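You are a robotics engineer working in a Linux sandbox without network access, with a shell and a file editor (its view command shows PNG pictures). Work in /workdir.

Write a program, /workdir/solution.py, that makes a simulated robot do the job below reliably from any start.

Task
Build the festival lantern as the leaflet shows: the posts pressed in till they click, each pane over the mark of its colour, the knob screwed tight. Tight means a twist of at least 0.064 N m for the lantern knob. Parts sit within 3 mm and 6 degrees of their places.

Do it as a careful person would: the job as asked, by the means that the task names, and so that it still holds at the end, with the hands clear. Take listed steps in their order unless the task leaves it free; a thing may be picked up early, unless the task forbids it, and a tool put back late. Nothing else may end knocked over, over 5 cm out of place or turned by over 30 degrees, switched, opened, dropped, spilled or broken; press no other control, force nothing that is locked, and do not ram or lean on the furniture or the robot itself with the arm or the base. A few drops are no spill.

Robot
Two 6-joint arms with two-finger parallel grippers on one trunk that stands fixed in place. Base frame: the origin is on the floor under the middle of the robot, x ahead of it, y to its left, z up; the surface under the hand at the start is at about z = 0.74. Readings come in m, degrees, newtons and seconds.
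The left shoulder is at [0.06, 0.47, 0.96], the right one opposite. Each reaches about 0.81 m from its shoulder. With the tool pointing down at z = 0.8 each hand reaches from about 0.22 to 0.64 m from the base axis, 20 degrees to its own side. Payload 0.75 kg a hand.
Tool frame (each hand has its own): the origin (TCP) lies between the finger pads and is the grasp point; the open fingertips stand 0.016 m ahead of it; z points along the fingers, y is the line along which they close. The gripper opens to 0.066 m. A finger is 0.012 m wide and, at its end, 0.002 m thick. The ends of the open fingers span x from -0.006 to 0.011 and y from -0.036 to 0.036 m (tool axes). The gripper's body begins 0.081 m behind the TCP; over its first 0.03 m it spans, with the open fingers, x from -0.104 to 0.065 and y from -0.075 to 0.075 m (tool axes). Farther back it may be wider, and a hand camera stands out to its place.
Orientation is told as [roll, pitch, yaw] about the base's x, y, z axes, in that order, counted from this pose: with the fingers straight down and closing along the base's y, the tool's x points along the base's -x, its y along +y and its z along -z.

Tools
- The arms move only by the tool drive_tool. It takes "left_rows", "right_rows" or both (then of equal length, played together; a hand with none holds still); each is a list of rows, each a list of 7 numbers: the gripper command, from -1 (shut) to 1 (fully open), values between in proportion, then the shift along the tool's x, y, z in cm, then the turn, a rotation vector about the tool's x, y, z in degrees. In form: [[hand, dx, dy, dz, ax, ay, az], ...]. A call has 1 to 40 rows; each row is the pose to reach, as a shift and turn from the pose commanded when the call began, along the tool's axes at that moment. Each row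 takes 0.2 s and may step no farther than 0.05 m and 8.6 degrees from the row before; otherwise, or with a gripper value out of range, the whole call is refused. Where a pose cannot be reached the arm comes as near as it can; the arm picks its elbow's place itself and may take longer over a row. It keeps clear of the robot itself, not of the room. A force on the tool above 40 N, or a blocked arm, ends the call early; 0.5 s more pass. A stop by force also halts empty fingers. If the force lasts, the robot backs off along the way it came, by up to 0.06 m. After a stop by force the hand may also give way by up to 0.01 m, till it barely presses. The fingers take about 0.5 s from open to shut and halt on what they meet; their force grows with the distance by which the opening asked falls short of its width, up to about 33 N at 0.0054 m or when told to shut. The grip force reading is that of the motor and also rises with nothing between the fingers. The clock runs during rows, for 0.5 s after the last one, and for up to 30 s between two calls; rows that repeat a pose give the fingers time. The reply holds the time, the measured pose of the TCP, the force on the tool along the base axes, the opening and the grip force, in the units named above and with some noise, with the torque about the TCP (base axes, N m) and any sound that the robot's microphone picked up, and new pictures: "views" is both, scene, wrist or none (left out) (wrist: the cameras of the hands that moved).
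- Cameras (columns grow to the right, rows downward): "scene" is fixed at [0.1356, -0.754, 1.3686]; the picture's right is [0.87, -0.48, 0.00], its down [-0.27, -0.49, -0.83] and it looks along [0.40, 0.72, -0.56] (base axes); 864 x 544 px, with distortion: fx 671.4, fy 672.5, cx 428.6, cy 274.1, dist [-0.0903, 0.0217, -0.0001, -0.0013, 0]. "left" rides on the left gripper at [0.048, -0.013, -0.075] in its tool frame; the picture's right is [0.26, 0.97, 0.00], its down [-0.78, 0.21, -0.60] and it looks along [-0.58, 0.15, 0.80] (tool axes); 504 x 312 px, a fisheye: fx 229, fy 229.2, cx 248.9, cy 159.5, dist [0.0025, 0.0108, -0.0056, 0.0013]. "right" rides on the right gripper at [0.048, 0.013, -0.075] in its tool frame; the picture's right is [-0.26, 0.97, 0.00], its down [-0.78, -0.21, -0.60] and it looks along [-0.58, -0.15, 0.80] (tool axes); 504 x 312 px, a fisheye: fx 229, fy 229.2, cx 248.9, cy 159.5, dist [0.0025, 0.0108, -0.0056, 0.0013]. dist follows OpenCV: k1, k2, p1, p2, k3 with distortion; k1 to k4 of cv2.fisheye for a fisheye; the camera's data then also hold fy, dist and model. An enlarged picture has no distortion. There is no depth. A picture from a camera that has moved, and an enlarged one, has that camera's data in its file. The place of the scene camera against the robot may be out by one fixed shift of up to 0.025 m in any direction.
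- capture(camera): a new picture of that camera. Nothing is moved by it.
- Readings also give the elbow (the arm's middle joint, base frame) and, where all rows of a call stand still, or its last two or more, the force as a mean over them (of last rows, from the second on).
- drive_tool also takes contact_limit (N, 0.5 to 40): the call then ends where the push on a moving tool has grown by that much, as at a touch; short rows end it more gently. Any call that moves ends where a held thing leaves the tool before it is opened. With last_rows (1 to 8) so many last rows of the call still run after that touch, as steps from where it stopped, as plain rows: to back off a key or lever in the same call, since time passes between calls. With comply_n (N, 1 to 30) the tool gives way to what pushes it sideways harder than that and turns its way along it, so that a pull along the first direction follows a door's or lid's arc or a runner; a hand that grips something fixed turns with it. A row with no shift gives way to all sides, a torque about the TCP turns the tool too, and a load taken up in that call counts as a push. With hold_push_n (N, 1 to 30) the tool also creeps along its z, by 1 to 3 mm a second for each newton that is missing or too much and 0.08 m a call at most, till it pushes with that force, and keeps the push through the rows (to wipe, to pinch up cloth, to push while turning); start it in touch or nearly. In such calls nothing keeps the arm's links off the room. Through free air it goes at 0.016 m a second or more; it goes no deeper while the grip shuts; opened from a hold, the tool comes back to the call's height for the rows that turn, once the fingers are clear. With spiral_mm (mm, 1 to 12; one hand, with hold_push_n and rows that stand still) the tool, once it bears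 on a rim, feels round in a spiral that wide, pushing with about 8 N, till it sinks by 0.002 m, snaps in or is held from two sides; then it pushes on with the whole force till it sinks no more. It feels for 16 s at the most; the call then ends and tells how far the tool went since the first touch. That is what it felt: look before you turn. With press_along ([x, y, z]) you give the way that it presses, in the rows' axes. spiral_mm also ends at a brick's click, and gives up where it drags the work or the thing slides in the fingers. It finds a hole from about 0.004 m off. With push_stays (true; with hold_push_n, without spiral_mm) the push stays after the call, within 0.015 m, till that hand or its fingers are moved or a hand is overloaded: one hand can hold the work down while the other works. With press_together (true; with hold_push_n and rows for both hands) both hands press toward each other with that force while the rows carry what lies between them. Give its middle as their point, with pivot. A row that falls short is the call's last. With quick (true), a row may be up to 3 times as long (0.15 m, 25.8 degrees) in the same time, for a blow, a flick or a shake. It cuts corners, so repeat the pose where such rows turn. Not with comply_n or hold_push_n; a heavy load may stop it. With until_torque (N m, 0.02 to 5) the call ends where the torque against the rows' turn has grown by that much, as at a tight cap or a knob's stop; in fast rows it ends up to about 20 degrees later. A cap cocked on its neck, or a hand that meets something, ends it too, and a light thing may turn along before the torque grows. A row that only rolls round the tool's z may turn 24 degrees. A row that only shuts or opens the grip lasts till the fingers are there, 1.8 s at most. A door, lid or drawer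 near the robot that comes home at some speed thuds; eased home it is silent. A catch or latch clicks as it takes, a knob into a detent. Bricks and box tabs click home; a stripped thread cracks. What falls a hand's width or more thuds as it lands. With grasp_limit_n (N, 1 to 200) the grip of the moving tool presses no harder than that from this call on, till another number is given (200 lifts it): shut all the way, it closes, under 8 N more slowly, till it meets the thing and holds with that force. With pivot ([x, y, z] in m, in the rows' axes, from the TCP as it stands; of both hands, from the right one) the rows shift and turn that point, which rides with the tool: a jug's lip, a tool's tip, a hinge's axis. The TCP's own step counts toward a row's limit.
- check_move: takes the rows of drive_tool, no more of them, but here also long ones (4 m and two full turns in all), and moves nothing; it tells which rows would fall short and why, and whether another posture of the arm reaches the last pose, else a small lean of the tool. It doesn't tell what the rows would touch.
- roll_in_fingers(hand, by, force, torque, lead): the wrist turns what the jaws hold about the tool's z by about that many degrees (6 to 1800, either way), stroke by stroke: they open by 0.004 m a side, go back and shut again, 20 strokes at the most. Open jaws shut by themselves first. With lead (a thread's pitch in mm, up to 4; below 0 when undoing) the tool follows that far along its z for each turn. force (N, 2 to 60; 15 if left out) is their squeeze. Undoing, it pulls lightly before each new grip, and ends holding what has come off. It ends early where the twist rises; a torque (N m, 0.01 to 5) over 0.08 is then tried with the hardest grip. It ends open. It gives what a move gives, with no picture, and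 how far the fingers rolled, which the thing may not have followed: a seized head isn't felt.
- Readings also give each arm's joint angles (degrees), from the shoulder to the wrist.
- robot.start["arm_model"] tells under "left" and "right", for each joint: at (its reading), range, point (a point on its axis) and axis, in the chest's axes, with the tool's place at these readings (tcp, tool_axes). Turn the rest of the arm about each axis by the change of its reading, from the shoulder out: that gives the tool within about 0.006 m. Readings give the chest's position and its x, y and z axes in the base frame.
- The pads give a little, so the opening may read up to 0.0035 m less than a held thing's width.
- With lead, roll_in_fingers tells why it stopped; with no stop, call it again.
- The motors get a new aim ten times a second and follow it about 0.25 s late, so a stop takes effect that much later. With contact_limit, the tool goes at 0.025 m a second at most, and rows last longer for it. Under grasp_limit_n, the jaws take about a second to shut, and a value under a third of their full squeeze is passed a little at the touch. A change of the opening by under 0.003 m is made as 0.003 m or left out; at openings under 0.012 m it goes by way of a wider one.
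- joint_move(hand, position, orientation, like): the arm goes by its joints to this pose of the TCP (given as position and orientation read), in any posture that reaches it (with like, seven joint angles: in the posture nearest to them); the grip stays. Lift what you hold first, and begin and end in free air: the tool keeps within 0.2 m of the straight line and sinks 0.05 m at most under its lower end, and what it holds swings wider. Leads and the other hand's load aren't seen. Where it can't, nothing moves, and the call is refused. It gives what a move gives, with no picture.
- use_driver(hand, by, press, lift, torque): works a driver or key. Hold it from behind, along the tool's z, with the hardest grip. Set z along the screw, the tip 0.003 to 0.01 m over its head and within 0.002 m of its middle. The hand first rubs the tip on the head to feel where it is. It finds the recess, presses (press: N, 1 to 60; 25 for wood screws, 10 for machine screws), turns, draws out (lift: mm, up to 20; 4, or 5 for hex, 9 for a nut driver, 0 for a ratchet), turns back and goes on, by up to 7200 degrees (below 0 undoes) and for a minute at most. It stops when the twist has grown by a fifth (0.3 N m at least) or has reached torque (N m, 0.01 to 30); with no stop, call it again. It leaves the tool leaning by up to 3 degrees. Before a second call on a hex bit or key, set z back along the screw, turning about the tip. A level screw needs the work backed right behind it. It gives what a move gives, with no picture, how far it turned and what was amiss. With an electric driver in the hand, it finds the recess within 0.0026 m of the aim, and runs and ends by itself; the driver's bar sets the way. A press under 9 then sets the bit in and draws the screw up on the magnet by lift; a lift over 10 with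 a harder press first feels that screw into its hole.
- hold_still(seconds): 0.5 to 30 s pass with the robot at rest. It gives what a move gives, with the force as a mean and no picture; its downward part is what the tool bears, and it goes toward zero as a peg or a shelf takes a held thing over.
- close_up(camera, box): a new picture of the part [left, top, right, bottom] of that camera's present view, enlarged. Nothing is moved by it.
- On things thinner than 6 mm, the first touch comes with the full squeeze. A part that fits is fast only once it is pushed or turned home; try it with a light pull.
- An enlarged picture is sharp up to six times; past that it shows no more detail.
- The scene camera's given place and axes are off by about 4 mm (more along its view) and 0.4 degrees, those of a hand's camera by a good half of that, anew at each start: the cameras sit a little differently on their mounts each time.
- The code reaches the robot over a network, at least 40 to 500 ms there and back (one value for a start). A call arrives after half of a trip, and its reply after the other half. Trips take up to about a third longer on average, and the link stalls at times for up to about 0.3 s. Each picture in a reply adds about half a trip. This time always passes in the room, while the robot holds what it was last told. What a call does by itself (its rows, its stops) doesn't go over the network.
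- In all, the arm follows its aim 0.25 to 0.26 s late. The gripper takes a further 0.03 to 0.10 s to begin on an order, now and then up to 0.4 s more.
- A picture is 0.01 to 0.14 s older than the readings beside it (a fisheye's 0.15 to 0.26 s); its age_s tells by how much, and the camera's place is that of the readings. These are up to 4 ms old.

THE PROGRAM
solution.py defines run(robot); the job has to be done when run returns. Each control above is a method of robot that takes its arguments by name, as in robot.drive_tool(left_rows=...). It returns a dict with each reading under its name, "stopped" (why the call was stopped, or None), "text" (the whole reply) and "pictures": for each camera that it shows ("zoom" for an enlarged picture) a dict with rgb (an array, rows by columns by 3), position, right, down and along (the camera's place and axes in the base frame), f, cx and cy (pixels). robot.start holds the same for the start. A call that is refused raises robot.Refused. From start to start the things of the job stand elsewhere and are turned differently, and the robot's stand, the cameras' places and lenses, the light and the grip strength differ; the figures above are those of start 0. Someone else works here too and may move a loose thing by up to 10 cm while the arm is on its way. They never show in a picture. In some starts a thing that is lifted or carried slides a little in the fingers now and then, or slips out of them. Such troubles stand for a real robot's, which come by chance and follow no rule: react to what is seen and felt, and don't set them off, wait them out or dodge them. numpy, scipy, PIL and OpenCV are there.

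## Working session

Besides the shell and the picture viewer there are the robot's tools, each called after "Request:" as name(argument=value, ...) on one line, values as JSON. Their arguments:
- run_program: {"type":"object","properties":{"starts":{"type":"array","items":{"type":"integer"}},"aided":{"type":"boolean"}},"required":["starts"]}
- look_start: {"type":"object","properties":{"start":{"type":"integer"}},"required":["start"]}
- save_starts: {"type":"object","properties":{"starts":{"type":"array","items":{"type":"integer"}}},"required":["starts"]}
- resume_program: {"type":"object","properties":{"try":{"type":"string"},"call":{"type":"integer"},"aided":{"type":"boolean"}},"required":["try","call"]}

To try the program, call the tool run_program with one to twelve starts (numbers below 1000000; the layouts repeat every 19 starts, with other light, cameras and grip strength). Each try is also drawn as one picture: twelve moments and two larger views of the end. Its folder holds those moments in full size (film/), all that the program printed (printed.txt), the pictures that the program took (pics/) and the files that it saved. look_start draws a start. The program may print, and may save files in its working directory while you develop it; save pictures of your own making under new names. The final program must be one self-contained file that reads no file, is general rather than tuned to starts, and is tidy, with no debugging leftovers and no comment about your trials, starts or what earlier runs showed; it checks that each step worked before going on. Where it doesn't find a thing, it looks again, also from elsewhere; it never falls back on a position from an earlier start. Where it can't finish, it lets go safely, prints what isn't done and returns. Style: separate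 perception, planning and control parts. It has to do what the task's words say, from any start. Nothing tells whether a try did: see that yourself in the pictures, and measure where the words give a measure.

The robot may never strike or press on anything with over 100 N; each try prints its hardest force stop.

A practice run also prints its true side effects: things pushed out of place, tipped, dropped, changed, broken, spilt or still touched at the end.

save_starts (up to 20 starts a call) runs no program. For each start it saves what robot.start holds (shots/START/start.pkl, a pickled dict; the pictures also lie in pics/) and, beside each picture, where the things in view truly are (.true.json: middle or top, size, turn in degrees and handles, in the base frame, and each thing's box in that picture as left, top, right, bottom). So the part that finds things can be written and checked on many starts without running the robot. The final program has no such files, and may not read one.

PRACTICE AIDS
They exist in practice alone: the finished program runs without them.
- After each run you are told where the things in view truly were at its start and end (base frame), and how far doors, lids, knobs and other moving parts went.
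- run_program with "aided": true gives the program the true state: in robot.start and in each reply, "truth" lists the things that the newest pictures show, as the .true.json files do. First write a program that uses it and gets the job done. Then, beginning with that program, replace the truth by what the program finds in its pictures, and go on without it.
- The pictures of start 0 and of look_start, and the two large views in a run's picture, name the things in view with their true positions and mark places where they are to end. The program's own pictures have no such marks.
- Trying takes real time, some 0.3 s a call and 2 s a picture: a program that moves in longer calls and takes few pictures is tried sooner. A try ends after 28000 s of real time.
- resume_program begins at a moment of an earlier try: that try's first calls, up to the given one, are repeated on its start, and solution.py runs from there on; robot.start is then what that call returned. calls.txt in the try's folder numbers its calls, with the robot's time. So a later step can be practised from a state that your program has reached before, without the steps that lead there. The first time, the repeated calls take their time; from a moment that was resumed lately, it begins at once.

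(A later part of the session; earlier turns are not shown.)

```bash
cd /workdir && cat dev/src/a_geometry.py dev/src/b_shapes.py
```

```text
"""Builds the festival lantern: candle, six posts, six panes, crown ring, dome and knob.

The file has five parts: geometry, the shapes of the things, perception, planning and
control; the job itself follows at the end. Units are metres, radians and newtons.
"""
import contextlib
import functools
import itertools

import cv2
import numpy as np
from scipy.optimize import least_squares
from scipy.spatial import ConvexHull
from scipy.spatial.transform import Rotation

MM = 1e-3
DEG = np.pi / 180
UP = np.array([0.0, 0.0, 1.0])
FINGERS_DOWN = np.diag([-1.0, 1.0, -1.0])
inv = np.linalg.inv
norm = np.linalg.norm


class Trouble(Exception):
    """A step cannot be done."""


class Upset(Trouble):
    """Things are not as they were thought to be; a new look may mend that."""


# ======================================================================================
# Geometry
# ======================================================================================

def frame(rotation=np.eye(3), position=(0, 0, 0)):
    pose = np.eye(4)
    pose[:3, :3], pose[:3, 3] = rotation, position
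    return pose


def turn(vector):
    return cv2.Rodrigues(np.asarray(vector, float))[0]


def shift(x=0.0, y=0.0, z=0.0):
    return frame(position=(x, y, z))


def upright(position, yaw=0.0):
    return frame(turn(UP * yaw), position)


def twist(step):
    """The pose that a shift and a rotation vector stand for."""
    return frame(turn(step[3:6]), step[:3])


def untwist(pose):
    return np.r_[pose[:3, 3], Rotation.from_matrix(pose[:3, :3]).as_rotvec()]


def gap(pose, target):
    """Shift and turn, along the base axes, that take a pose to a target."""
    return np.r_[target[:3, 3] - pose[:3, 3],
                 Rotation.from_matrix(target[:3, :3] @ pose[:3, :3].T).as_rotvec()]


def apply(pose, points):
    return np.asarray(points, float) @ pose[:3, :3].T + pose[:3, 3]


def unit(vectors):
    return vectors / np.maximum(norm(vectors, axis=-1, keepdims=True), 1e-12)


def heading(angle):
    return np.array([np.cos(angle), np.sin(angle), 0.0])


def bearing(vector):
    return np.arctan2(vector[1], vector[0])


def yaw_of(pose):
    return bearing(pose[:3, 0])


def tilt_of(pose):
    return np.arccos(np.clip(pose[2, 2], -1, 1))


def wrap(angle, period=2 * np.pi):
    return (angle + period / 2) % period - period / 2


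def polygon(radius, z, corners, start=0.0):
    angles = start + np.arange(corners) * 2 * np.pi / corners
    return np.c_[radius * np.cos(angles), radius * np.sin(angles), np.full(corners, z)]


def lathe(profile, corners=36, start=0.0):
    """The corners of a body of revolution with the given (radius, height) profile."""
    return np.vstack([polygon(r, z, corners, start) for r, z in profile])


def box(xs, ys, zs):
    return np.array(list(itertools.product(xs, ys, zs)), float)


def along_path(corners, step, closed=True, trim=0.0):
    """Points and tangents spread evenly along a polyline, keeping off its corners by trim."""
    corners = np.asarray(corners, float)
    ends = np.roll(corners, -1, axis=0)
    if not closed:
        corners, ends = corners[:-1], ends[:-1]
    tangents = unit(ends - corners)
    lengths = np.maximum(norm(ends - corners, axis=1) - 2 * trim, 0)
    edges = np.r_[0, np.cumsum(lengths)]
    count = max(int(edges[-1] / step), 1)
    way = (np.arange(count) + 0.5) * edges[-1] / count
    i = np.clip(np.searchsorted(edges, way) - 1, 0, len(corners) - 1)
    return corners[i] + tangents[i] * (way - edges[i] + trim)[:, None], tangents[i]


def thin_out(points, cell):
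    return points[np.unique(np.floor(points / cell), axis=0, return_index=True)[1]]


class Solid:
    """A convex body, given by its corners."""

    def __init__(self, corners):
        hull = ConvexHull(corners)
        self.corners = np.asarray(corners)[hull.vertices]
        self.planes = np.unique(hull.equations.round(6), axis=0)
        self.triangles = np.asarray(corners)[hull.simplices]
        self.middle = self.corners.mean(0)

    def surface(self, step):
        points = [self.corners]
        for a, b, c in self.triangles:
            count = int(max(norm(a - b), norm(b - c), norm(c - a)) / step) + 1
            i, j = np.triu_indices(count + 1)
            points.append(a + np.outer(i / count, b - a) + np.outer(1 - j / count, c - a))
        return np.vstack(points)

    def hides(self, eye, points, margin):
        """Whether the body, grown by the margin, lies between the eye and the points."""
        at_eye = self.planes[:, :3] @ eye + self.planes[:, 3] - margin
        slope = (points - eye) @ self.planes[:, :3].T
        slope = np.where(np.abs(slope) < 1e-12, 1e-12, slope)
        crossing = -at_eye / slope
        enter = np.where(slope < 0, crossing, 0).max(1)
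        leave = np.where(slope > 0, crossing, 1).min(1)
        return np.maximum(enter, 0) < np.minimum(leave, 1)

    def silhouette(self, eye, step):
        """Points and tangents of the outline that the body shows to the eye."""
        axis = unit(self.middle - eye)
        across = unit(np.cross(axis, [0.31, 0.57, 0.11]))
        rays = self.corners - eye
        flat = rays @ np.c_[across, np.cross(axis, across)] / (rays @ axis)[:, None]
        rim = cv2.convexHull((flat * 1000).astype(np.float32), returnPoints=False).ravel()
        return along_path(self.corners[rim], step)


# ======================================================================================
# The shapes of the things
# ======================================================================================

TABLE = 0.74
CELL = 3 * MM
GRID = np.dstack(np.meshgrid(np.arange(0.12, 0.8, CELL), np.arange(-0.72, 0.6, CELL), [TABLE], indexing="ij"))
TABLE_SAMPLES = box(np.arange(0.25, 0.7, 0.015), np.arange(-0.65, 0.45, 0.015), [TABLE])
TRAY_FLOOR = 4 * MM
BASE_HEIGHT = 22 * MM
SOCKET_CIRCLE = 62 * MM
PEG, POST_BODY, POST_TOP = 13 * MM, 106 * MM, 116 * MM
RING_HEIGHT = 11 * MM
RECESS, SPIGOT, NECK_TOP, THREAD_TOP = 7 * MM, 6 * MM, 53 * MM, 60 * MM
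RACK_PITCH = 46 * MM
LEAFLET_LEAN = np.tan(20 * DEG)
TRAY_INSIDE = np.array([133, 113]) * MM
RACK_MIDDLE = np.array([2.5 * RACK_PITCH, 0.05, 0.04])
PANE_COLOURS = ("pink", "orange", "teal")
MARK_COLOURS = PANE_COLOURS * 2

# The colours of the things under even light.
PAINT = {
    "pink": (205, 75, 145), "orange": (235, 130, 55), "teal": (45, 140, 150), "red": (190, 40, 50),
    "wood": (150, 95, 70), "gold": (160, 115, 30), "table": (195, 160, 125),
}
# How paints of little colour differ from the table (see tints_of), and how much that varies.
PLAIN_PAINT = {
    "table": ((0, 0, -0.05), (0.07, 0.07, 0.3)), "wood": ((0.16, -0.02, -0.37), (0.06, 0.08, 0.25)),
    "wax": ((-0.15, 0.16, 0.2), (0.07, 0.08, 0.35)), "brass": ((-0.03, -0.45, -0.3), (0.12, 0.2, 0.5)),
    "blue": ((-0.35, 0.5, -0.6), (0.12, 0.15, 0.35)), "dark": ((0.2, 0.05, -1.5), (0.22, 0.2, 0.5)),
}


def contrast(left, right):
    """The way in which the colour changes across an edge, from its right to its left."""
    return unit(np.log(np.array(PAINT[left], float) / PAINT[right]))


class Shape:
    """Convex solids, and the edges by which a camera can place them.

    outlined are those solids whose silhouettes show; lines are (points, tangents) or
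    (points, tangents, contrast) of edges that are fixed on the thing.
    """

    def __init__(self, solids=(), outlined=(), lines=(), step=2 * MM):
        self.outlined = [Solid(corners) for corners in outlined]
        self.solids = [Solid(corners) for corners in solids] + self.outlined
        self.lines, self.step = list(lines), step
        self.hull = Solid(np.vstack([solid.corners for solid in self.solids]))
        self.corners = self.hull.corners

    def cloud(self):
        """Points all over the surface."""
        return thin_out(np.vstack([solid.surface(5 * MM) for solid in self.solids]), 6 * MM)

    def edges(self, eye):
        """Points, tangents and contrasts of the edges that the thing does not hide itself."""
        parts = self.lines + [solid.silhouette(eye, self.step) for solid in self.outlined]
        points, tangents = (np.vstack([part[i] for part in parts]) for i in (0, 1))
        tints = np.vstack([np.tile(part[2] if len(part) > 2 else np.zeros(3), (len(part[0]), 1)) for part in parts])
        shown = ~self.hides(eye, points, -0.15 * MM)
        return points[shown], tangents[shown], tints[shown]

    def hides(self, eye, points, margin):
        hidden = np.zeros(len(points), bool)
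        near = np.flatnonzero(self.hull.hides(eye, points, max(margin, 0)))
        if len(near):
            for solid in self.solids:
                hidden[near] |= solid.hides(eye, points[near], margin)
        return hidden


class Group:
    """Several shapes, each with its pose, that a camera places as one."""

    def __init__(self, members):
        self.members = members
        self.corners = np.vstack([apply(pose, shape.corners) for shape, pose in members])

    def edges(self, eye):
        parts = []
        for shape, pose in self.members:
            points, tangents, tints = shape.edges(apply(inv(pose), eye))
            points = apply(pose, points)
            shown = np.ones(len(points), bool)
            for other, place in self.members:
                if place is not pose:
                    shown &= ~other.hides(apply(inv(place), eye), apply(inv(place), points), -0.15 * MM)
            parts.append((points[shown], tangents[shown] @ pose[:3, :3].T, tints[shown]))
        return tuple(np.vstack(part) for part in zip(*parts))


def round_edge(radius, z, middle=(0, 0, 0), step=3 * MM):
    return along_path(polygon(radius, z, 48) + middle, step)


def socket_pose(k):
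    """In the base's frame, the place of post k."""
    return upright(SOCKET_CIRCLE * heading(60 * DEG * k))


def bay_pose(k):
    """In the base's frame, the place of the pane over mark k, between posts k and k + 1."""
    angle = (30 + 60 * k) * DEG
    return upright(SOCKET_CIRCLE * np.cos(30 * DEG) * heading(angle), angle + np.pi / 2)


def mark_corners(k):
    corners = np.array([(48, -17, 0), (72, -17, 0), (72, 17, 0), (48, 17, 0)]) * MM
    return apply(upright((0, 0, 0), (30 + 60 * k) * DEG), corners)


def make_base():
    """The frame lies in the middle of the top, with x toward socket 0."""
    lines = [(*along_path(mark_corners(k), 3 * MM, trim=1.5 * MM), contrast(colour, "wood"))
             for k, colour in enumerate(MARK_COLOURS)]
    lines.append(along_path(polygon(88 * MM, 0, 6), 4 * MM, trim=2 * MM))
    return Shape([lathe([(88 * MM, -BASE_HEIGHT), (88 * MM, 0)], 6)], lines=lines)


def make_post():
    """The frame lies where the peg begins, with x toward a groove."""
    section = [(5.3, 0.7), (8.62, 2.58), (9.6, 0)]
    top = [(5.8, 0), (9.3, 1.3), (9.6, 0)]
    rib = np.array([(u, side * v, z) for z, corners in ((3.5, section), (103.4, section), (106, top))
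                    for u, v in corners for side in (1, -1)]) * MM
    ribs = [apply(upright((0, 0, 0), (30 + 60 * k) * DEG), rib) for k in range(6)]
    core = lathe([(5.8 * MM, 0), (5.8 * MM, POST_BODY)], 6, 30 * DEG)
    peg = lathe([(4 * MM, -PEG), (5.2 * MM, 2 * MM - PEG), (5.2 * MM, 0)], 6, 30 * DEG)
    pin = lathe([(4.05 * MM, POST_BODY), (4.05 * MM, POST_BODY + 6 * MM), (1.8 * MM, POST_TOP)], 16)
    return Shape([core, peg], ribs + [pin], [round_edge(1.8 * MM, POST_TOP, step=0.5 * MM)], 1.5 * MM)


def make_panes():
    """A pane by its outline, and by all the edges of its rim, which show from close by.

    The frame lies in the middle of the foot, with y across the faces.
    """
    outline = [(22.5, 0), (25.5, 3), (25.5, 101), (22.5, 104)]
    outline += [(-x, z) for x, z in reversed(outline)]
    faces = np.array([[(x, y, z) for x, z in outline] for y in (-1.5, 1.5)]) * MM
    lines = [along_path(face, 2 * MM) for face in faces]
    lines += [along_path(pair, 0.25 * MM, closed=False, trim=0.4 * MM) for pair in zip(*faces)]
    return Shape(outlined=[np.vstack(faces)]), Shape([np.vstack(faces)], lines=lines)


def make_ring():
    """The frame lies in the middle of the underside, with x toward a hole."""
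    piece = np.array([(80, 0), (60, 34.64), (36.1, 20.85), (41.7, 0)]) * MM
    pieces = [apply(upright((0, 0, 0), 60 * DEG * k), [(x, side * y, z) for x, y in piece for z in (0, RING_HEIGHT)])
              for k in range(6) for side in (1, -1)]
    lines = [along_path(polygon(80 * MM, RING_HEIGHT, 6), 3 * MM, trim=2 * MM), round_edge(41.7 * MM, RING_HEIGHT)]
    lines += [round_edge(6.3 * MM, RING_HEIGHT, socket_pose(k)[:3, 3]) for k in range(6)]
    return Shape(pieces, lines=lines)


def make_dome():
    """The frame lies in the middle of the underside."""
    shell = [(46, 6)] + [(46 * np.cos(a), 9.5 + 31 * np.sin(a)) for a in np.linspace(0, 80 * DEG, 9)]
    neck, stud = [(11.4, 38), (11.4, 52), (10.5, 53)], [(2.9, 53), (2.9, 63.5), (2, 65)]
    return Shape([lathe(np.array([(40, 0), (40, 6)]) * MM)], [lathe(np.array(p) * MM) for p in (shell, neck, stud)])


def tray_sides(xs, ys):
    """The four sides of a tray that spans these millimetres."""
    sides = [box((x, x + 6 * s), ys, (0, 11)) for x, s in zip(xs, (1, -1))]
    sides += [box(xs, (y, y + 6 * s), (0, 11)) for y, s in zip(ys, (1, -1))]
    return [corners * MM for corners in sides]


def make_rack():
    """The tray with its two racks. The frame lies on the table under the first post, x along the row."""
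    batten = np.array([(-13, -14), (243, -14), (247, -10), (247, 10), (243, 14), (-13, 14), (-17, 10), (-17, -10)])
    rails = [[(-15, y, 24), (245, y, 24)] for y in (97, 143)]
    lines = [along_path(np.c_[batten, np.full(8, 19)] * MM, 5 * MM)]
    lines += [along_path(np.array(rail) * MM, 5 * MM, closed=False) for rail in rails]
    solids = [np.array([(x, y, z) for x, y in batten for z in (4, 19)]), box((-17, 247), (97, 143), (4, 24))]
    return Shape([corners * MM for corners in solids] + tray_sides((-23, 253), (-42, 192)), lines=lines)


def make_tray():
    """The tray that holds the ring. The frame lies on the table under its middle."""
    rim = np.array([(139, 119, 11), (-139, 119, 11), (-139, -119, 11), (139, -119, 11)]) * MM
    return Shape(tray_sides((-139, 139), (-119, 119)), lines=[along_path(rim, 6 * MM, trim=20 * MM)])


def make_leaflet():
    """The leaflet on its stand. The frame lies under the middle of its lower edge, with x toward its back."""
    side = ((5, 0), (190, 0), (5 + 280 * LEAFLET_LEAN, 280))
    return Shape([np.array([(x, y, z) for x, z in side for y in (-208, 208)]) * MM])


BASE, POST, RING, DOME = make_base(), make_post(), make_ring(), make_dome()
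PANE, HELD_PANE = make_panes()
RACK, TRAY, LEAFLET = make_rack(), make_tray(), make_leaflet()
CANDLE = Shape(outlined=[lathe(np.array(profile) * MM) for profile in
                         ([(19, 0), (19, 38.5), (17.8, 40)], [(2.2, 40), (4, 45), (0.8, 58)])])

KNOB = Shape(outlined=[lathe(np.array(profile) * MM) for profile in
                       ([(12, 0), (12, 14.5), (11, 16), (4.6, 20.5)], [(4.6, 20.5), (3.3, 25.5), (0.3, 28)])], step=1.5 * MM)

# One finger in the tool's frame, with its tip on the plane y = 0, and the rest of the hand.
FINGER_PARTS = [
    np.vstack([box((-2, 8), (0, 3), [17]), box((-28, 20), (4.5, 26), [-35])]) * MM,
    np.vstack([box((-28, 20), (4.5, 26), [-35]), box((-34, 27), (6, 28), [-47, -75])]) * MM,
]
FINGERS = [Shape([part * [1, side, 1] for part in FINGER_PARTS]) for side in (1, -1)]
HAND = Shape([box((-50, 28), (-75, 75), (-72, -200)) * MM, box((-104, 0), (-45, 45), (-90, -140)) * MM,
              box((25, 65), (-30, 30), (-68, -95)) * MM])
PAD = np.array([2.5, 0, 11]) * MM        # where the fingertips press
FINGERTIP = np.array([3, 0, 16.5]) * MM
FULL_OPENING = 0.066
ROBOT_PLATE = Shape([box((0.05, 0.175), (-0.6, 0.6), (0.82, 0.855))])
SHAPES = {"robot": ROBOT_PLATE, "leaflet": LEAFLET, "tray": TRAY, "rack": RACK, "base": BASE, "candle": CANDLE,
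          "post": POST, "pane": PANE, "held pane": HELD_PANE, "ring": RING, "dome": DOME, "knob": KNOB}
ROUND_KINDS = ("candle", "dome", "knob")
LOOSE_KINDS = (*ROUND_KINDS, "ring")
# The parts that may topple: the height of their waist, and the tilts at which they come to rest.
WAISTS = {"candle": 21 * MM, "knob": 8 * MM}
RESTING_TILTS = {"candle": (90,), "knob": (90, 129)}


def resting_pose(kind, rotation):
    """The pose of a part that is turned like this and touches the ground, with its waist over the origin."""
    return frame(rotation, (*(-WAISTS[kind] * rotation[:2, 2]), -(SHAPES[kind].corners @ rotation[2]).min()))


def resting_poses(kind):
    """The ways in which a part may stand or lie."""
    lying = [turn(UP * yaw * DEG) @ turn((0, tilt * DEG, 0)) for tilt in RESTING_TILTS[kind] for yaw in range(0, 360, 24)]
    return [resting_pose(kind, rotation) for rotation in [np.eye(3), *lying]]


class Pattern:
    """The paints by which a thing is first made out in a wide picture.

    A patch holds a paint, a height over the table, points about the thing's middle and a weight,
    which is negative where the paint should not be. period is the turn after which it looks the same.
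    """

    def __init__(self, patches, period=0.0, step=6 * DEG):
        self.patches = [(paint, height * MM, points, weight) for paint, height, points, weight in patches]
        self.yaws = np.arange(0, max(period, step) - step / 2, step)


def patch(xs, ys):
    """Points all over a rectangle that is given in millimetres."""
    return box(np.arange(xs[0], xs[1] + 0.1, 1.5), np.arange(ys[0], ys[1] + 0.1, 1.5), [0]) * MM


def band(inner, outer, corners=48):
    """Points between two regular polygons with these radii in millimetres."""
    return np.vstack([along_path(polygon(r * MM, 0, corners), 1.5 * MM)[0] for r in np.arange(inner + 0.5, outer, 1.5)])


def border(xs, ys, inner, outer):
    """Points along a rectangle, from inner to outer millimetres outside it."""
    points = patch(np.add(xs, (-outer, outer)), np.add(ys, (-outer, outer)))
    outside = np.abs(points[:, :2] / MM - [np.mean(xs), np.mean(ys)]) - [np.ptp(xs) / 2, np.ptp(ys) / 2]
    return points[outside.max(1) > inner]


def marks(*bays):
    return np.vstack([apply(upright((0, 0, 0), (30 + 60 * k) * DEG), patch((48, 72), (-17, 17))) for k in bays])


# Strips on the leaflet's page, beside it and before it: their heights, points and weights.
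LEAFLET_STRIPS = [*[(height, patch((0, 0), (-205, 205)), 0.2) for height in (10, 25, 100, 180, 260)],
                  *[(height, box([0], (-235, -225, -217, 217, 225, 235), [0]) * MM, -0.15) for height in (25, 100, 180)],
                  (0, patch((-20, -4), (-205, 205)), -0.4)]
PATTERNS = {
    "base": Pattern([("pink", 22, marks(0, 3), 0.5), ("pink", 22, marks(1, 2, 4, 5), -0.5), ("pink", 22, band(0, 40), -0.5),
                     ("teal", 22, marks(2, 5), 0.5), ("teal", 22, marks(0, 1, 3, 4), -0.5), ("teal", 22, band(0, 40), -0.5)], np.pi),
    "ring": Pattern([("wood", 23, band(52, 78, 6), 1), ("wood", 23, band(0, 34), -0.6), ("wood", 23, band(84, 96, 6), -0.6)], 60 * DEG, 4 * DEG),
    "tray": Pattern([("blue", 8, border((-139, 139), (-119, 119), -14, -2), 1),
                     ("blue", 8, border((-139, 139), (-119, 119), 2, 14), -1)], np.pi, 3 * DEG),
    "dome": Pattern([("red", 12, band(0, 42), 0.6), ("red", 30, band(0, 30), 0.4), ("red", 12, band(54, 66), -1)]),
    "candle": Pattern([("wax", 4, band(0, 17), 0.4), ("wax", 22, band(0, 17), 0.3), ("wax", 41, band(9, 17), 0.3),
                       ("wax", 4, band(23, 30), -0.5), ("wax", 41, band(23, 30), -0.5)]),
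    "knob": Pattern([("brass", 6, band(0, 10), 0.3), ("brass", 15, band(0, 10), 0.3), ("brass", 8, band(18, 26), -0.5),
                     (("table", "blue"), 8, band(18, 30), 0.4)]),
    "rack": Pattern([("blue", 8, border((-23, 253), (-42, 192), -12, -2), 1),
                     ("blue", 8, border((-23, 253), (-42, 192), 2, 12), -1)], 2 * np.pi, 3 * DEG),
    "leaflet": Pattern([(paint, height, points + (height * LEAFLET_LEAN * MM, 0, 0), sense * weight)
                        for paint, sense in (("wax", 1), ("table", -1)) for height, points, weight in LEAFLET_STRIPS],
                       2 * np.pi, 3 * DEG),
}
# What a part shows where it stands on another thing: its paint, points, their heights and its weight.
PART_PATCHES = {"post": ("dark", band(0, 6), (30, 95), 1), "pane": (PANE_COLOURS, patch((-22, 22), (0, 0)), (45, 95), 1),
                "ring": ("wood", band(52, 78, 6), (11,), 5), "dome": ("red", band(0, 36), (15,), 7)}


def pattern_with(kind, floor, parts):
    """The pattern of a thing whose frame lies so high over the table, with these parts standing on it."""
    own, spots = PATTERNS[kind], {}
    parts = [part for part in parts if part.kind in PART_PATCHES]
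    total = sum(PART_PATCHES[part.kind][3] for part in parts)
    share = min(0.05 * total, 0.6)
    for part in parts:
        paint, points, heights, weight = PART_PATCHES[part.kind]
        for height in heights:
            key = part.colour or paint, round((floor + part.local[2, 3]) / MM + height, -1)
            spots.setdefault(key, []).append((apply(part.local, points), share * weight / total / len(heights)))
    patches = [(paint, height / MM, points, weight * (1 - share)) for paint, height, points, weight in own.patches]
    patches += [(*key, np.vstack([points for points, _ in spot]), sum(weight for _, weight in spot)) for key, spot in spots.items()]
    return Pattern(patches, 2 * np.pi, 4 * DEG) if parts else own
```

```bash
cd /workdir && cat dev/src/c_vision.py dev/src/d_chain.py
```

```text
# ======================================================================================
# Perception
# ======================================================================================

REACHES = (1.5 * MM, 0.8 * MM, 0.5 * MM)      # how far a fit looks for each edge, round by round
UNSEEN = 0.25                                 # how much a place that is out of sight counts as having a paint


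class Lens:
    """A pinhole or fisheye projection."""

    def __init__(self, data):
        self.focal = np.array([data["f"], data.get("fy", data["f"])], float)
        self.centre = np.array([data["cx"], data["cy"]], float)
        self.fisheye = np.array(data["dist"], float) if data.get("model") == "fisheye" else None
        self.size = np.array(data["rgb"].shape[1::-1])

    def project(self, rays):
        if self.fisheye is None:
            return self.centre + self.focal * rays[..., :2] / np.maximum(rays[..., 2:], 1e-4)
        off = np.maximum(norm(rays[..., :2], axis=-1, keepdims=True), 1e-9)
        angle = np.arctan2(off, rays[..., 2:])
        k1, k2, k3, k4 = self.fisheye
        a2 = np.minimum(angle, 1.5) ** 2
        return self.centre + self.focal * rays[..., :2] / off * angle * (1 + a2 * (k1 + a2 * (k2 + a2 * (k3 + a2 * k4))))

    def inside(self, pixels, border=2):
        within = np.all((pixels > border) & (pixels < self.size - 1 - border), axis=-1)
        if self.fisheye is not None:
            within &= norm(pixels - self.centre, axis=-1) < 0.49 * self.size[0]
        return within


class Picture:
    """What a hand's camera saw, with the camera's true pose and the things that block its view."""

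    def __init__(self, data, pose, blockers):
        self.lens, self.rgb = Lens(data), np.asarray(data["rgb"], np.float32)
        self.smooth = cv2.GaussianBlur(self.rgb, (0, 0), 0.8)
        self.pose, self.blockers = pose, blockers

    @property
    def eye(self):
        return self.pose[:3, 3]

    def project(self, points):
        return self.lens.project((points - self.eye) @ self.pose[:3, :3])

    def shows(self, points, others=()):
        """Whether the points lie in the picture, clear of the fingers and of other things."""
        shown = self.lens.inside(self.project(points))
        for (shape, pose), margin in [(b, 1.5 * MM) for b in self.blockers] + [(o, 0.7 * MM) for o in others]:
            rest = np.flatnonzero(shown)
            if len(rest):
                local = inv(pose)
                shown[rest] = ~shape.hides(apply(local, self.eye), apply(local, points[rest]), margin)
        return shown

    def sample(self, pixels, image=None):
        pixels = pixels.astype(np.float32).reshape(len(pixels), -1, 2)
        return cv2.remap(self.smooth if image is None else image, pixels, None, cv2.INTER_LINEAR,
                         borderMode=cv2.BORDER_REPLICATE)


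class Probes:
    """Short scan lines across the edges that a thing would show in a picture."""

    SPACING = 0.5

    def __init__(self, picture, shape, pose, reach, others):
        points, tangents, tints = shape.edges(apply(inv(pose), picture.eye))
        world = apply(pose, points)
        shown = picture.shows(world, others)
        points, tangents, tints, world = points[shown], tangents[shown], tints[shown], world[shown]
        pixels = picture.project(world)
        moves = np.stack([picture.project(world + 1e-5 * axis) - pixels for axis in pose[:3, :3].T], -1) / 1e-5
        along = np.einsum("nij,nj->ni", moves, tangents)
        across = unit(along[:, ::-1] * [1, -1])
        pull = np.einsum("ni,nij->nj", across, moves)
        self.count = len(points)
        self.scale = norm(pull, axis=1)                       # pixels for each metre
        self.jacobian = np.c_[pull, np.cross(points, pull)]   # pixels for each unit of twist
        self.weight = np.minimum(norm(along, axis=1) / np.maximum(self.scale, 1e-9), 1)
        if not self.count:
            return
        self.half = int(np.clip(reach * np.median(self.scale), 2.5, 90) / self.SPACING) + 2
        self.offsets = np.arange(-self.half, self.half + 1) * self.SPACING
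        lines = pixels[:, None] + across[:, None] * self.offsets[:, None]
        colours = np.mean([picture.sample(lines + (unit(along) * k)[:, None]) for k in (-1.5, 0, 1.5)], axis=0)
        change = np.gradient(colours, self.SPACING, axis=1)
        self.steepness = norm(change, axis=2)
        relative = change / (colours + 15)
        strength = self.steepness / (norm(colours, axis=2) + 40)
        agreement = np.einsum("nsc,nc->ns", unit(relative), tints)
        gate = np.where(tints.any(1)[:, None], np.clip(agreement * 2 - 0.4, 0, 1), 1)
        self.response = np.tanh((strength / 0.025) ** 1.5) * gate * picture.lens.inside(lines, 1)
        self.peaks = np.zeros(self.response.shape, bool)
        middle = self.steepness[:, 1:-1]
        self.peaks[:, 1:-1] = (middle > self.steepness[:, :-2]) & (middle >= self.steepness[:, 2:])
        self.quality = self.peaks * self.response * np.sqrt(self.steepness / (self.steepness.max(1, keepdims=True) + 1e-6))

    def scores(self, steps, blur):
        """How well the edges are met after each of these twists."""
        kernel = np.exp(-0.5 * (np.arange(-3 * blur, 3 * blur + 0.1, self.SPACING) / blur) ** 2)
        side = len(kernel) // 2
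        padded = np.pad(self.quality, ((0, 0), (side, len(kernel))))
        spread = np.max([padded[:, i:i + len(self.offsets)] * k for i, k in enumerate(kernel)], axis=0)
        spread[:, [0, -1]] = 0
        spread = (spread * self.weight[:, None]).astype(np.float32)
        rows = np.arange(self.count)
        out = []
        for chunk in np.array_split(steps, len(steps) // 2000 + 1):
            index = np.clip(np.rint(chunk @ self.jacobian.T / self.SPACING).astype(int) + self.half, 0, 2 * self.half)
            out.append(spread[rows, index].sum(1))
        return np.concatenate(out)

    def match(self, reach):
        """For each scan line the offset of the likeliest edge, in pixels, and its strength."""
        sigma = np.maximum(reach * self.scale / 1.5, 1.2)[:, None]
        i = np.clip((self.quality * np.exp(-0.5 * (self.offsets / sigma) ** 2)).argmax(1), 1, 2 * self.half - 1)
        rows = np.arange(self.count)
        before, top, after = (self.steepness[rows, i + k] for k in (-1, 0, 1))
        fine = np.clip(0.5 * (before - after) / np.minimum(before - 2 * top + after, -1e-6), -1, 1)
        return self.offsets[i] + fine * self.SPACING, self.response[rows, i] * self.peaks[rows, i]


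class Fit:
    """A pose found in pictures: share is the part of the expected edges that was met."""

    def __init__(self, pose, share=0.0, count=0, covariance=None):
        self.pose, self.share, self.count, self.covariance = pose, share, count, covariance


def spread_of(shifts, turns, about=np.eye(4)):
    """A covariance of a thing's twists, from deviations in millimetres and degrees of a frame on it."""
    rotation, place = about[:3, :3], about[:3, 3]
    carry = np.block([[rotation, np.cross(place, rotation.T).T], [np.zeros((3, 3)), rotation]])
    return carry @ np.diag(np.r_[np.broadcast_to(shifts, 3) * MM, np.broadcast_to(turns, 3) * DEG] ** 2) @ carry.T


def scan_poses(pictures, shape, pose, covariance, others, keep):
    """The best few poses on a grid that spans the uncertainty of the given pose."""
    root = np.linalg.cholesky(covariance)
    first = [p for p in (Probes(picture, shape, pose, 0, others) for picture in pictures) if p.count]
    if not first:
        return [pose]
    moved = np.vstack([p.jacobian @ root / p.scale[:, None] for p in first])
    probes = [p for p in (Probes(picture, shape, pose, 2.5 * norm(moved, axis=1).max(), others) for picture in pictures)
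              if p.count]
    effect = np.vstack([p.jacobian @ root for p in probes])
    values, directions = np.linalg.eigh(effect.T @ effect / len(effect))
    sizes = np.sqrt(np.maximum(values, 1e-12))
    cell = 1.2
    while np.prod(2 * np.floor(2.5 * sizes / cell) + 1) > 30000:
        cell *= 1.15
    grid = np.stack(np.meshgrid(*[np.arange(-n, n + 1) * cell / size for size, n in
                                  zip(sizes, np.floor(2.5 * sizes / cell))]), -1).reshape(-1, 6)
    grid = grid[norm(grid, axis=1) < 3.2]
    steps = grid @ directions.T @ root.T
    scores = sum(p.scores(steps, 0.75 * cell) for p in probes) / len(effect) - 0.004 * (grid ** 2).sum(1)
    best = []
    for _ in range(keep):
        i = scores.argmax()
        best.append(pose @ twist(steps[i]))
        scores[norm((grid - grid[i]) * sizes, axis=1) < 2.5 * cell] = -np.inf
        if np.isinf(scores.max()):
            break
    return best


def refine_pose(pictures, shape, pose, expected, covariance, others, reaches):
    """Pulls the thing's edges onto those of the pictures, from a pose that is nearly right."""
    stiffness = inv(covariance)
    fit = Fit(pose)
    for reach in reaches:
        probes = [p for p in (Probes(picture, shape, pose, reach, others) for picture in pictures) if p.count]
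        if not probes:
            return fit
        offsets, strengths = (np.concatenate(x) for x in zip(*[p.match(reach) for p in probes]))
        jacobian, scale, weight = (np.concatenate([getattr(p, name) for p in probes])
                                   for name in ("jacobian", "scale", "weight"))
        noise = np.hypot(0.3, 0.1 * MM * scale)
        drift = untwist(inv(expected) @ pose)
        step = np.zeros(6)
        for width in np.geomspace(np.maximum(reach * scale / 2, noise), noise, 6):
            miss = offsets - jacobian @ step
            trust = 0.25 * weight * strengths / (1 + (miss / width) ** 2) ** 2 / noise ** 2
            information = jacobian.T @ (jacobian * trust[:, None]) + stiffness
            step = np.linalg.solve(information, jacobian.T @ (trust * offsets) - stiffness @ drift)
        pose = pose @ twist(step)
        met = weight * np.minimum(2 * strengths, 1) * np.exp(-0.5 * ((offsets - jacobian @ step) / (2 * noise)) ** 2)
        fit = Fit(pose, met.sum() / weight.sum(), met.sum(), inv(information))
    return fit


def surprise(expected, pose, covariance):
    """The square of how many deviations a pose lies from the expected one."""
    drift = untwist(inv(expected) @ pose)
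    return drift @ np.linalg.solve(covariance, drift)


def fit_pose(pictures, shape, expected, covariance, others=(), keep=3):
    """The pose near the expected one at which the shape fits the pictures best."""
    fits = [refine_pose(pictures, shape, pose, expected, covariance, others, REACHES)
            for pose in scan_poses(pictures, shape, expected, covariance, others, keep)]
    return max(fits, key=lambda fit: fit.share - 0.004 * surprise(expected, fit.pose, covariance))


def fit_slid(picture, shape, expected, covariance, others, slides):
    """Like fit_pose, but follows a thing that lies far out, or that has slid along its own z by one of these lengths."""
    fit = fit_pose([picture], shape, expected, covariance, others)
    for _ in range(2):
        if surprise(expected, fit.pose, covariance) < 3:
            break
        expected, again = fit.pose, fit_pose([picture], shape, fit.pose, covariance, others)
        if again.share < fit.share + 0.02:
            break
        fit = again
    fits = [(fit.share, fit)]
    for slide in slides:
        start = fit.pose @ shift(z=slide)
        other = refine_pose([picture], shape, start, start, covariance, others, REACHES)
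        fits.append((other.share - 0.04 - 3 * abs(slide), other))
    return max(fits, key=lambda option: option[0])[1]


def tints_of(rgb):
    """Colours as the logarithms of red over green, of blue over green and of their brightness."""
    logs = np.log(np.asarray(rgb, np.float32) + 10)
    return np.stack([logs[..., 0] - logs[..., 1], logs[..., 2] - logs[..., 1], logs.mean(-1)], -1)


def vivid_likeness(rgb, paint):
    """From 0 to 1, how much each pixel has the hue and depth of a paint, however bright."""
    def chroma(values):
        logs = np.log(np.asarray(values, np.float32) + 10)
        return logs - logs.mean(-1, keepdims=True)

    pixels, wanted = chroma(rgb), chroma(PAINT[paint])
    depth = norm(pixels, axis=-1) + 1e-6
    cosine = pixels @ unit(wanted) / depth
    return np.clip((cosine - 0.8) / 0.12, 0, 1) * np.clip(depth / norm(wanted) * 5 - 1.2, 0, 1)


def likeness(picture, paint):
    """How much each pixel looks like a paint, or like one of several. Plain paints are compared with the table."""
    if isinstance(paint, tuple):
        return np.max([likeness(picture, one) for one in paint], axis=0)
    if paint not in PLAIN_PAINT:
        return vivid_likeness(picture.smooth, paint).astype(np.float32)
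    tints = tints_of(picture.smooth)
    table = picture.sample(picture.project(TABLE_SAMPLES), tints)[picture.shows(TABLE_SAMPLES), 0]
    warm = table[vivid_likeness(np.exp(np.c_[table[:, 0], 0 * table[:, 0], table[:, 1]] + 5), "table") > 0.5]
    table = tints_of(PAINT["table"])
    if len(warm) > 20:
        table = np.median(warm[warm[:, 2] >= np.median(warm[:, 2]) - 0.15], axis=0)
    middle, spread = np.array(PLAIN_PAINT[paint])
    return np.exp(-0.5 * (((tints - table - middle) / spread) ** 2).sum(-1) ** 2 / 4).astype(np.float32)


def top_views(picture, layers):
    """For each pair of paint and height, how much the picture shows that paint so high over each cell of the grid."""
    images = {paint: likeness(picture, paint) for paint in {paint for paint, _ in layers}}
    views = np.full((len(layers), *GRID.shape[:2]), UNSEEN, np.float32)
    for height in {height for _, height in layers}:
        points = GRID + UP * height
        shown = picture.shows(points.reshape(-1, 3), [(ROBOT_PLATE, np.eye(4))]).reshape(GRID.shape[:2])
        pixels = picture.project(points)
        for view, layer in zip(views, layers):
            if layer[1] == height:
                view[shown] = picture.sample(pixels, images[layer[0]])[shown]
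    return views


def mean_around(view, points):
    """For each cell the mean of a top view at these points around it."""
    index = np.rint(points[:, :2] / CELL).astype(int)
    half = np.abs(index).max()
    kernel = np.zeros((2 * half + 1, 2 * half + 1), np.float32)
    np.add.at(kernel, tuple((index + half).T), 1 / len(points))
    return cv2.filter2D(view, -1, kernel, borderType=cv2.BORDER_REPLICATE)


def spot(pictures, pattern, count):
    """The likeliest places of a pattern in wide pictures: scores, and poses on the table."""
    views = sum(top_views(picture, [patch[:2] for patch in pattern.patches]) for picture in pictures) / len(pictures)
    best, yaws = np.full(GRID.shape[:2], -np.inf), np.zeros(GRID.shape[:2])
    for yaw in pattern.yaws:
        score = sum(weight * mean_around(view, points @ turn(UP * yaw).T)
                    for view, (_, _, points, weight) in zip(views, pattern.patches))
        best, yaws = np.maximum(best, score), np.where(score > best, yaw, yaws)
    found = []
    for _ in range(count):
        cell = np.unravel_index(best.argmax(), best.shape)
        found.append((best[cell], upright(GRID[cell], yaws[cell])))
        best[norm(GRID - GRID[cell], axis=2) < 0.02] = -np.inf
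    return found


def free_room(pictures, base):
    """For each cell of the grid, how far it is to the nearest place that is neither bare table nor under the base."""
    bare = norm(GRID - base, axis=2) < 0.095
    for picture in pictures:
        bare |= top_views(picture, [("table", 0)])[0] > 0.5
    bare = cv2.morphologyEx(bare.astype(np.uint8), cv2.MORPH_CLOSE, np.ones((4, 4), np.uint8))
    return cv2.distanceTransform(np.pad(bare, 1), cv2.DIST_L2, 5)[1:-1, 1:-1] * CELL


def pane_colour(picture, pose, others):
    """The colour of the pane at this pose, or None if it does not show plainly."""
    points = apply(pose, box(np.linspace(-0.022, 0.022, 12), [0], np.linspace(0.03, 0.1, 15)))
    points = points[picture.shows(points, others)]
    if len(points) < 10:
        return None
    rgb = picture.sample(picture.project(points))
    votes = np.array([vivid_likeness(rgb, colour).mean() for colour in PANE_COLOURS])
    return PANE_COLOURS[votes.argmax()] if votes.max() > 0.2 + 2 * np.median(votes) else None


def looks_golden(picture, shape, pose):
    """Whether the picture shows the colour of polished brass where this shape is."""
    points = apply(pose, shape.cloud * [0.85, 0.85, 1])
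    points = points[picture.shows(points)]
    return len(points) > 0 and vivid_likeness(picture.sample(picture.project(points)), "gold").mean() > 0.45


# ======================================================================================
# Planning
# ======================================================================================

JOINTS = [0, 1, 3, 4, 5, 6]          # the readings hold one entry that is no joint
LEAST_ELBOW = 33 * DEG               # straighter than this the arm cannot be placed well
LEAST_WRIST = 14 * DEG               # and straighter than this the wrist winds up
LIMIT_MARGIN = 7 * DEG


def tool_rotation(yaw, tilt=0.0, lean=0.0):
    """Fingers down and turned by yaw; tilt swings them away from the camera, lean to the side."""
    return turn(UP * yaw) @ turn([0, -tilt, 0]) @ turn([lean, 0, 0]) @ FINGERS_DOWN


def camera_pose(picture):
    axes = np.array([picture["right"], picture["down"], picture["along"]], float).T
    return frame(Rotation.from_matrix(axes).as_matrix(), picture["position"])


class Chain:
    """The kinematics of one arm. Joint angles are always those that the motors read."""

    def __init__(self, start, side):
        model = start["arm_model"][side]
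        chest = frame(np.array(start["chest axes"]).T, start["chest position"])
        self.home = np.array(model["at"])[JOINTS] * DEG
        self.axes = unit(np.array(model["axis"])[JOINTS] @ chest[:3, :3].T)
        self.points = apply(chest, np.array(model["point"])[JOINTS])
        self.limits = np.array(model["range"])[JOINTS] * DEG + [LIMIT_MARGIN, -LIMIT_MARGIN]
        self.limits[[2, 4], 0] = LEAST_ELBOW, LEAST_WRIST
        axes = Rotation.from_matrix(np.array(model["tool_axes"]).T).as_matrix()
        self.tool = chest @ frame(axes, model["tcp"])
        self.shoulder = self.points[1]
        self.hand_length = norm(self.tool[:3, 3] - self.points[4])
        self.given_mount = inv(self.tool) @ camera_pose(start["pictures"][side])
        self.mount = self.given_mount
        self.offsets = np.zeros(6)

    def links(self, q):
        """The tool's pose as the motors read it, with each joint's axis and point."""
        pose, axes, points = np.eye(4), np.empty((6, 3)), np.empty((6, 3))
        for j, (axis, point, angle) in enumerate(zip(self.axes, self.points, q - self.home)):
            axes[j], points[j] = pose[:3, :3] @ axis, pose[:3, :3] @ point + pose[:3, 3]
            rotation = turn(axis * angle)
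            pose = pose @ frame(rotation, point - rotation @ point)
        return pose @ self.tool, axes, points

    def read_pose(self, q):
        return self.links(q)[0]

    def pose(self, q):
        """Where the tool truly is."""
        return self.links(q + self.offsets)[0]

    def jacobian(self, q, point):
        """How a point that rides with the tool shifts and turns with each joint."""
        _, axes, points = self.links(q + self.offsets)
        return np.vstack([np.cross(axes, point - points).T, axes.T])

    def read_joints(self, target, seed):
        """The joint angles near the seed at which the motors read this pose, or None."""
        q = np.array(seed, float)
        for _ in range(30):
            pose, axes, points = self.links(q)
            error = np.r_[target[:3, 3] - pose[:3, 3],
                          cv2.Rodrigues(target[:3, :3] @ pose[:3, :3].T)[0].ravel()]
            if np.abs(error).max() < 2e-5:
                return q
            jac = np.vstack([np.cross(axes, pose[:3, 3] - points).T, axes.T])
            step = np.linalg.solve(jac.T @ jac + 1e-7 * np.eye(6), jac.T @ error)
            q += step * min(1, 0.5 / np.abs(step).max())
        return None

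    def wrist(self, pose):
        return pose[:3, 3] - self.hand_length * pose[:3, 2]

    def stretch(self, pose):
        return norm(self.wrist(pose) - self.shoulder)

    def joints(self, target, seed=None, slack=0.0):
        """The joint angles, within their limits and the slack, that truly bring the tool to a pose, or None."""
        if not 0.2 < self.stretch(target) < 0.603:
            return None
        if seed is None:
            azimuth = bearing(self.wrist(target) - self.shoulder)
            roll = wrap(bearing(target[:3, 1]) - np.pi / 2 - azimuth)
            seed = np.array([azimuth * self.axes[0, 2], 0.5, 1.3, 0.0, 1.3, 0.0])
            seed[5] = roll * np.sign(self.links(seed)[1][5, 2])
        q = self.read_joints(target, seed + self.offsets)
        if q is None:
            return None
        q -= self.offsets
        return q if np.all((q > self.limits[:, 0] - slack) & (q < self.limits[:, 1] + slack)) else None

    def sharpen(self, q, read_pose, turn_error):
        """Joint angles that are known only roughly, made exact by the pose that was read with them."""
        pose, axes, points = self.links(q)
        weights = 1 / np.r_[[0.05 * MM] * 3, [turn_error] * 3]
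        jac = np.vstack([np.cross(axes, pose[:3, 3] - points).T, axes.T]) * weights[:, None]
        return q + np.linalg.solve(jac.T @ jac + np.eye(6) / (0.05 * DEG) ** 2, jac.T @ (gap(pose, read_pose) * weights))

    def nudge(self, q, target, tip, fixed, give=0.15 * MM):
        """Joint angles near q that bring the tip, a point of the tool, to where the target pose has it.

        The fixed joints stay as they are; the tool's tilt and, by give, the tip's height make up for that.
        """
        weights = 1 / np.r_[0.1 * MM, 0.1 * MM, give, 1 * DEG, 1 * DEG, 0.5 * DEG]
        free = np.setdiff1d(np.arange(6), fixed)
        q = q.copy()
        for _ in range(2):
            pose = self.pose(q)
            error = np.r_[apply(target, tip) - apply(pose, tip), gap(pose, target)[3:]] * weights
            jac = self.jacobian(q, apply(pose, tip))[:, free] * weights[:, None]
            q[free] += np.linalg.solve(jac.T @ jac + np.eye(len(free)) / (3 * DEG) ** 2, jac.T @ error)
        return q

    def line(self, q, target, step):
        """Joint angles along the straight way of the tool to a pose, or None."""
        start = self.pose(q)
        move = gap(start, target)
        count = int(np.ceil(max(norm(move[:3]) / step, norm(move[3:]) / (5 * DEG), 1)))
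        path = []
        for share in np.arange(1, count + 1) / count:
            q = self.joints(frame(turn(move[3:] * share) @ start[:3, :3], start[:3, 3] + move[:3] * share), q, 5 * DEG)
            if q is None:
                return None
            path.append(q)
        return path

    def swing(self, q, goal):
        """Joint angles from one posture to another: the wrist goes straight and never winds up."""
        first, last = self.pose(q), self.pose(goal)
        a, b = self.wrist(first), self.wrist(last)
        far = max(norm(b - a), norm(last[:3, 3] - first[:3, 3]))
        count = int(np.ceil(max(far / 0.035, np.abs(goal - q).max() / (6.5 * DEG), 1)))
        path = []
        for share in np.arange(1, count) / count:
            between = q + (goal - q) * share
            rotation = self.pose(between)[:3, :3]
            found = self.joints(frame(rotation, a + (b - a) * share + self.hand_length * rotation[:, 2]), between)
            path.append(between if found is None else found)
        return path + [goal]


def calibrate(chains, sightings):
    """Fits joint offsets and camera mounts to sightings of the lantern base.

    A sighting holds the arm's side, its joint angles, the base's pose in the camera's frame
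    and a key that is the same for all sightings of the base in one place. Returns the base's
    pose for each key.
    """
    sides, keys = list(chains), sorted({s[3] for s in sightings})
    first = {}
    for side, q, seen, key in reversed(sightings):
        pose = chains[side].pose(q) @ chains[side].mount @ seen
        first[key] = [pose[0, 3], pose[1, 3], yaw_of(pose)]
    spread = np.tile(np.r_[[1.5 * DEG] * 6, [2 * MM] * 3, [0.25 * DEG] * 3], len(sides))

    def unpack(x):
        arms = {side: (x[12 * i:12 * i + 6], chains[side].given_mount @ twist(x[12 * i + 6:12 * i + 12]))
                for i, side in enumerate(sides)}
        rest = x[len(spread):]
        bases = {key: upright((*rest[1 + 3 * i:3 + 3 * i], rest[0]), rest[3 + 3 * i]) for i, key in enumerate(keys)}
        return arms, bases

    def errors(x):
        arms, bases = unpack(x)
        out = [x[:len(spread)] / spread, [(x[len(spread)] - TABLE - BASE_HEIGHT) / (2 * MM)]]
        for side, q, seen, key in sightings:
            offsets, mount = arms[side]
            miss = inv(bases[key]) @ chains[side].read_pose(q + offsets) @ mount @ seen
            out += [miss[:3, 3] / (0.25 * MM), cv2.Rodrigues(miss[:3, :3])[0].ravel() / (0.1 * DEG)]
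        return np.concatenate(out)

    guess = np.concatenate([np.r_[chains[side].offsets, untwist(inv(chains[side].given_mount) @ chains[side].mount)]
                            for side in sides] + [[TABLE + BASE_HEIGHT]] + [first[key] for key in keys])
    rough = least_squares(errors, guess, x_scale=0.01, max_nfev=10).x
    arms, bases = unpack(least_squares(errors, rough, x_scale=0.01, loss="soft_l1", f_scale=2, max_nfev=15).x)
    for side, (offsets, mount) in arms.items():
        chains[side].offsets, chains[side].mount = offsets, mount
    return bases
```

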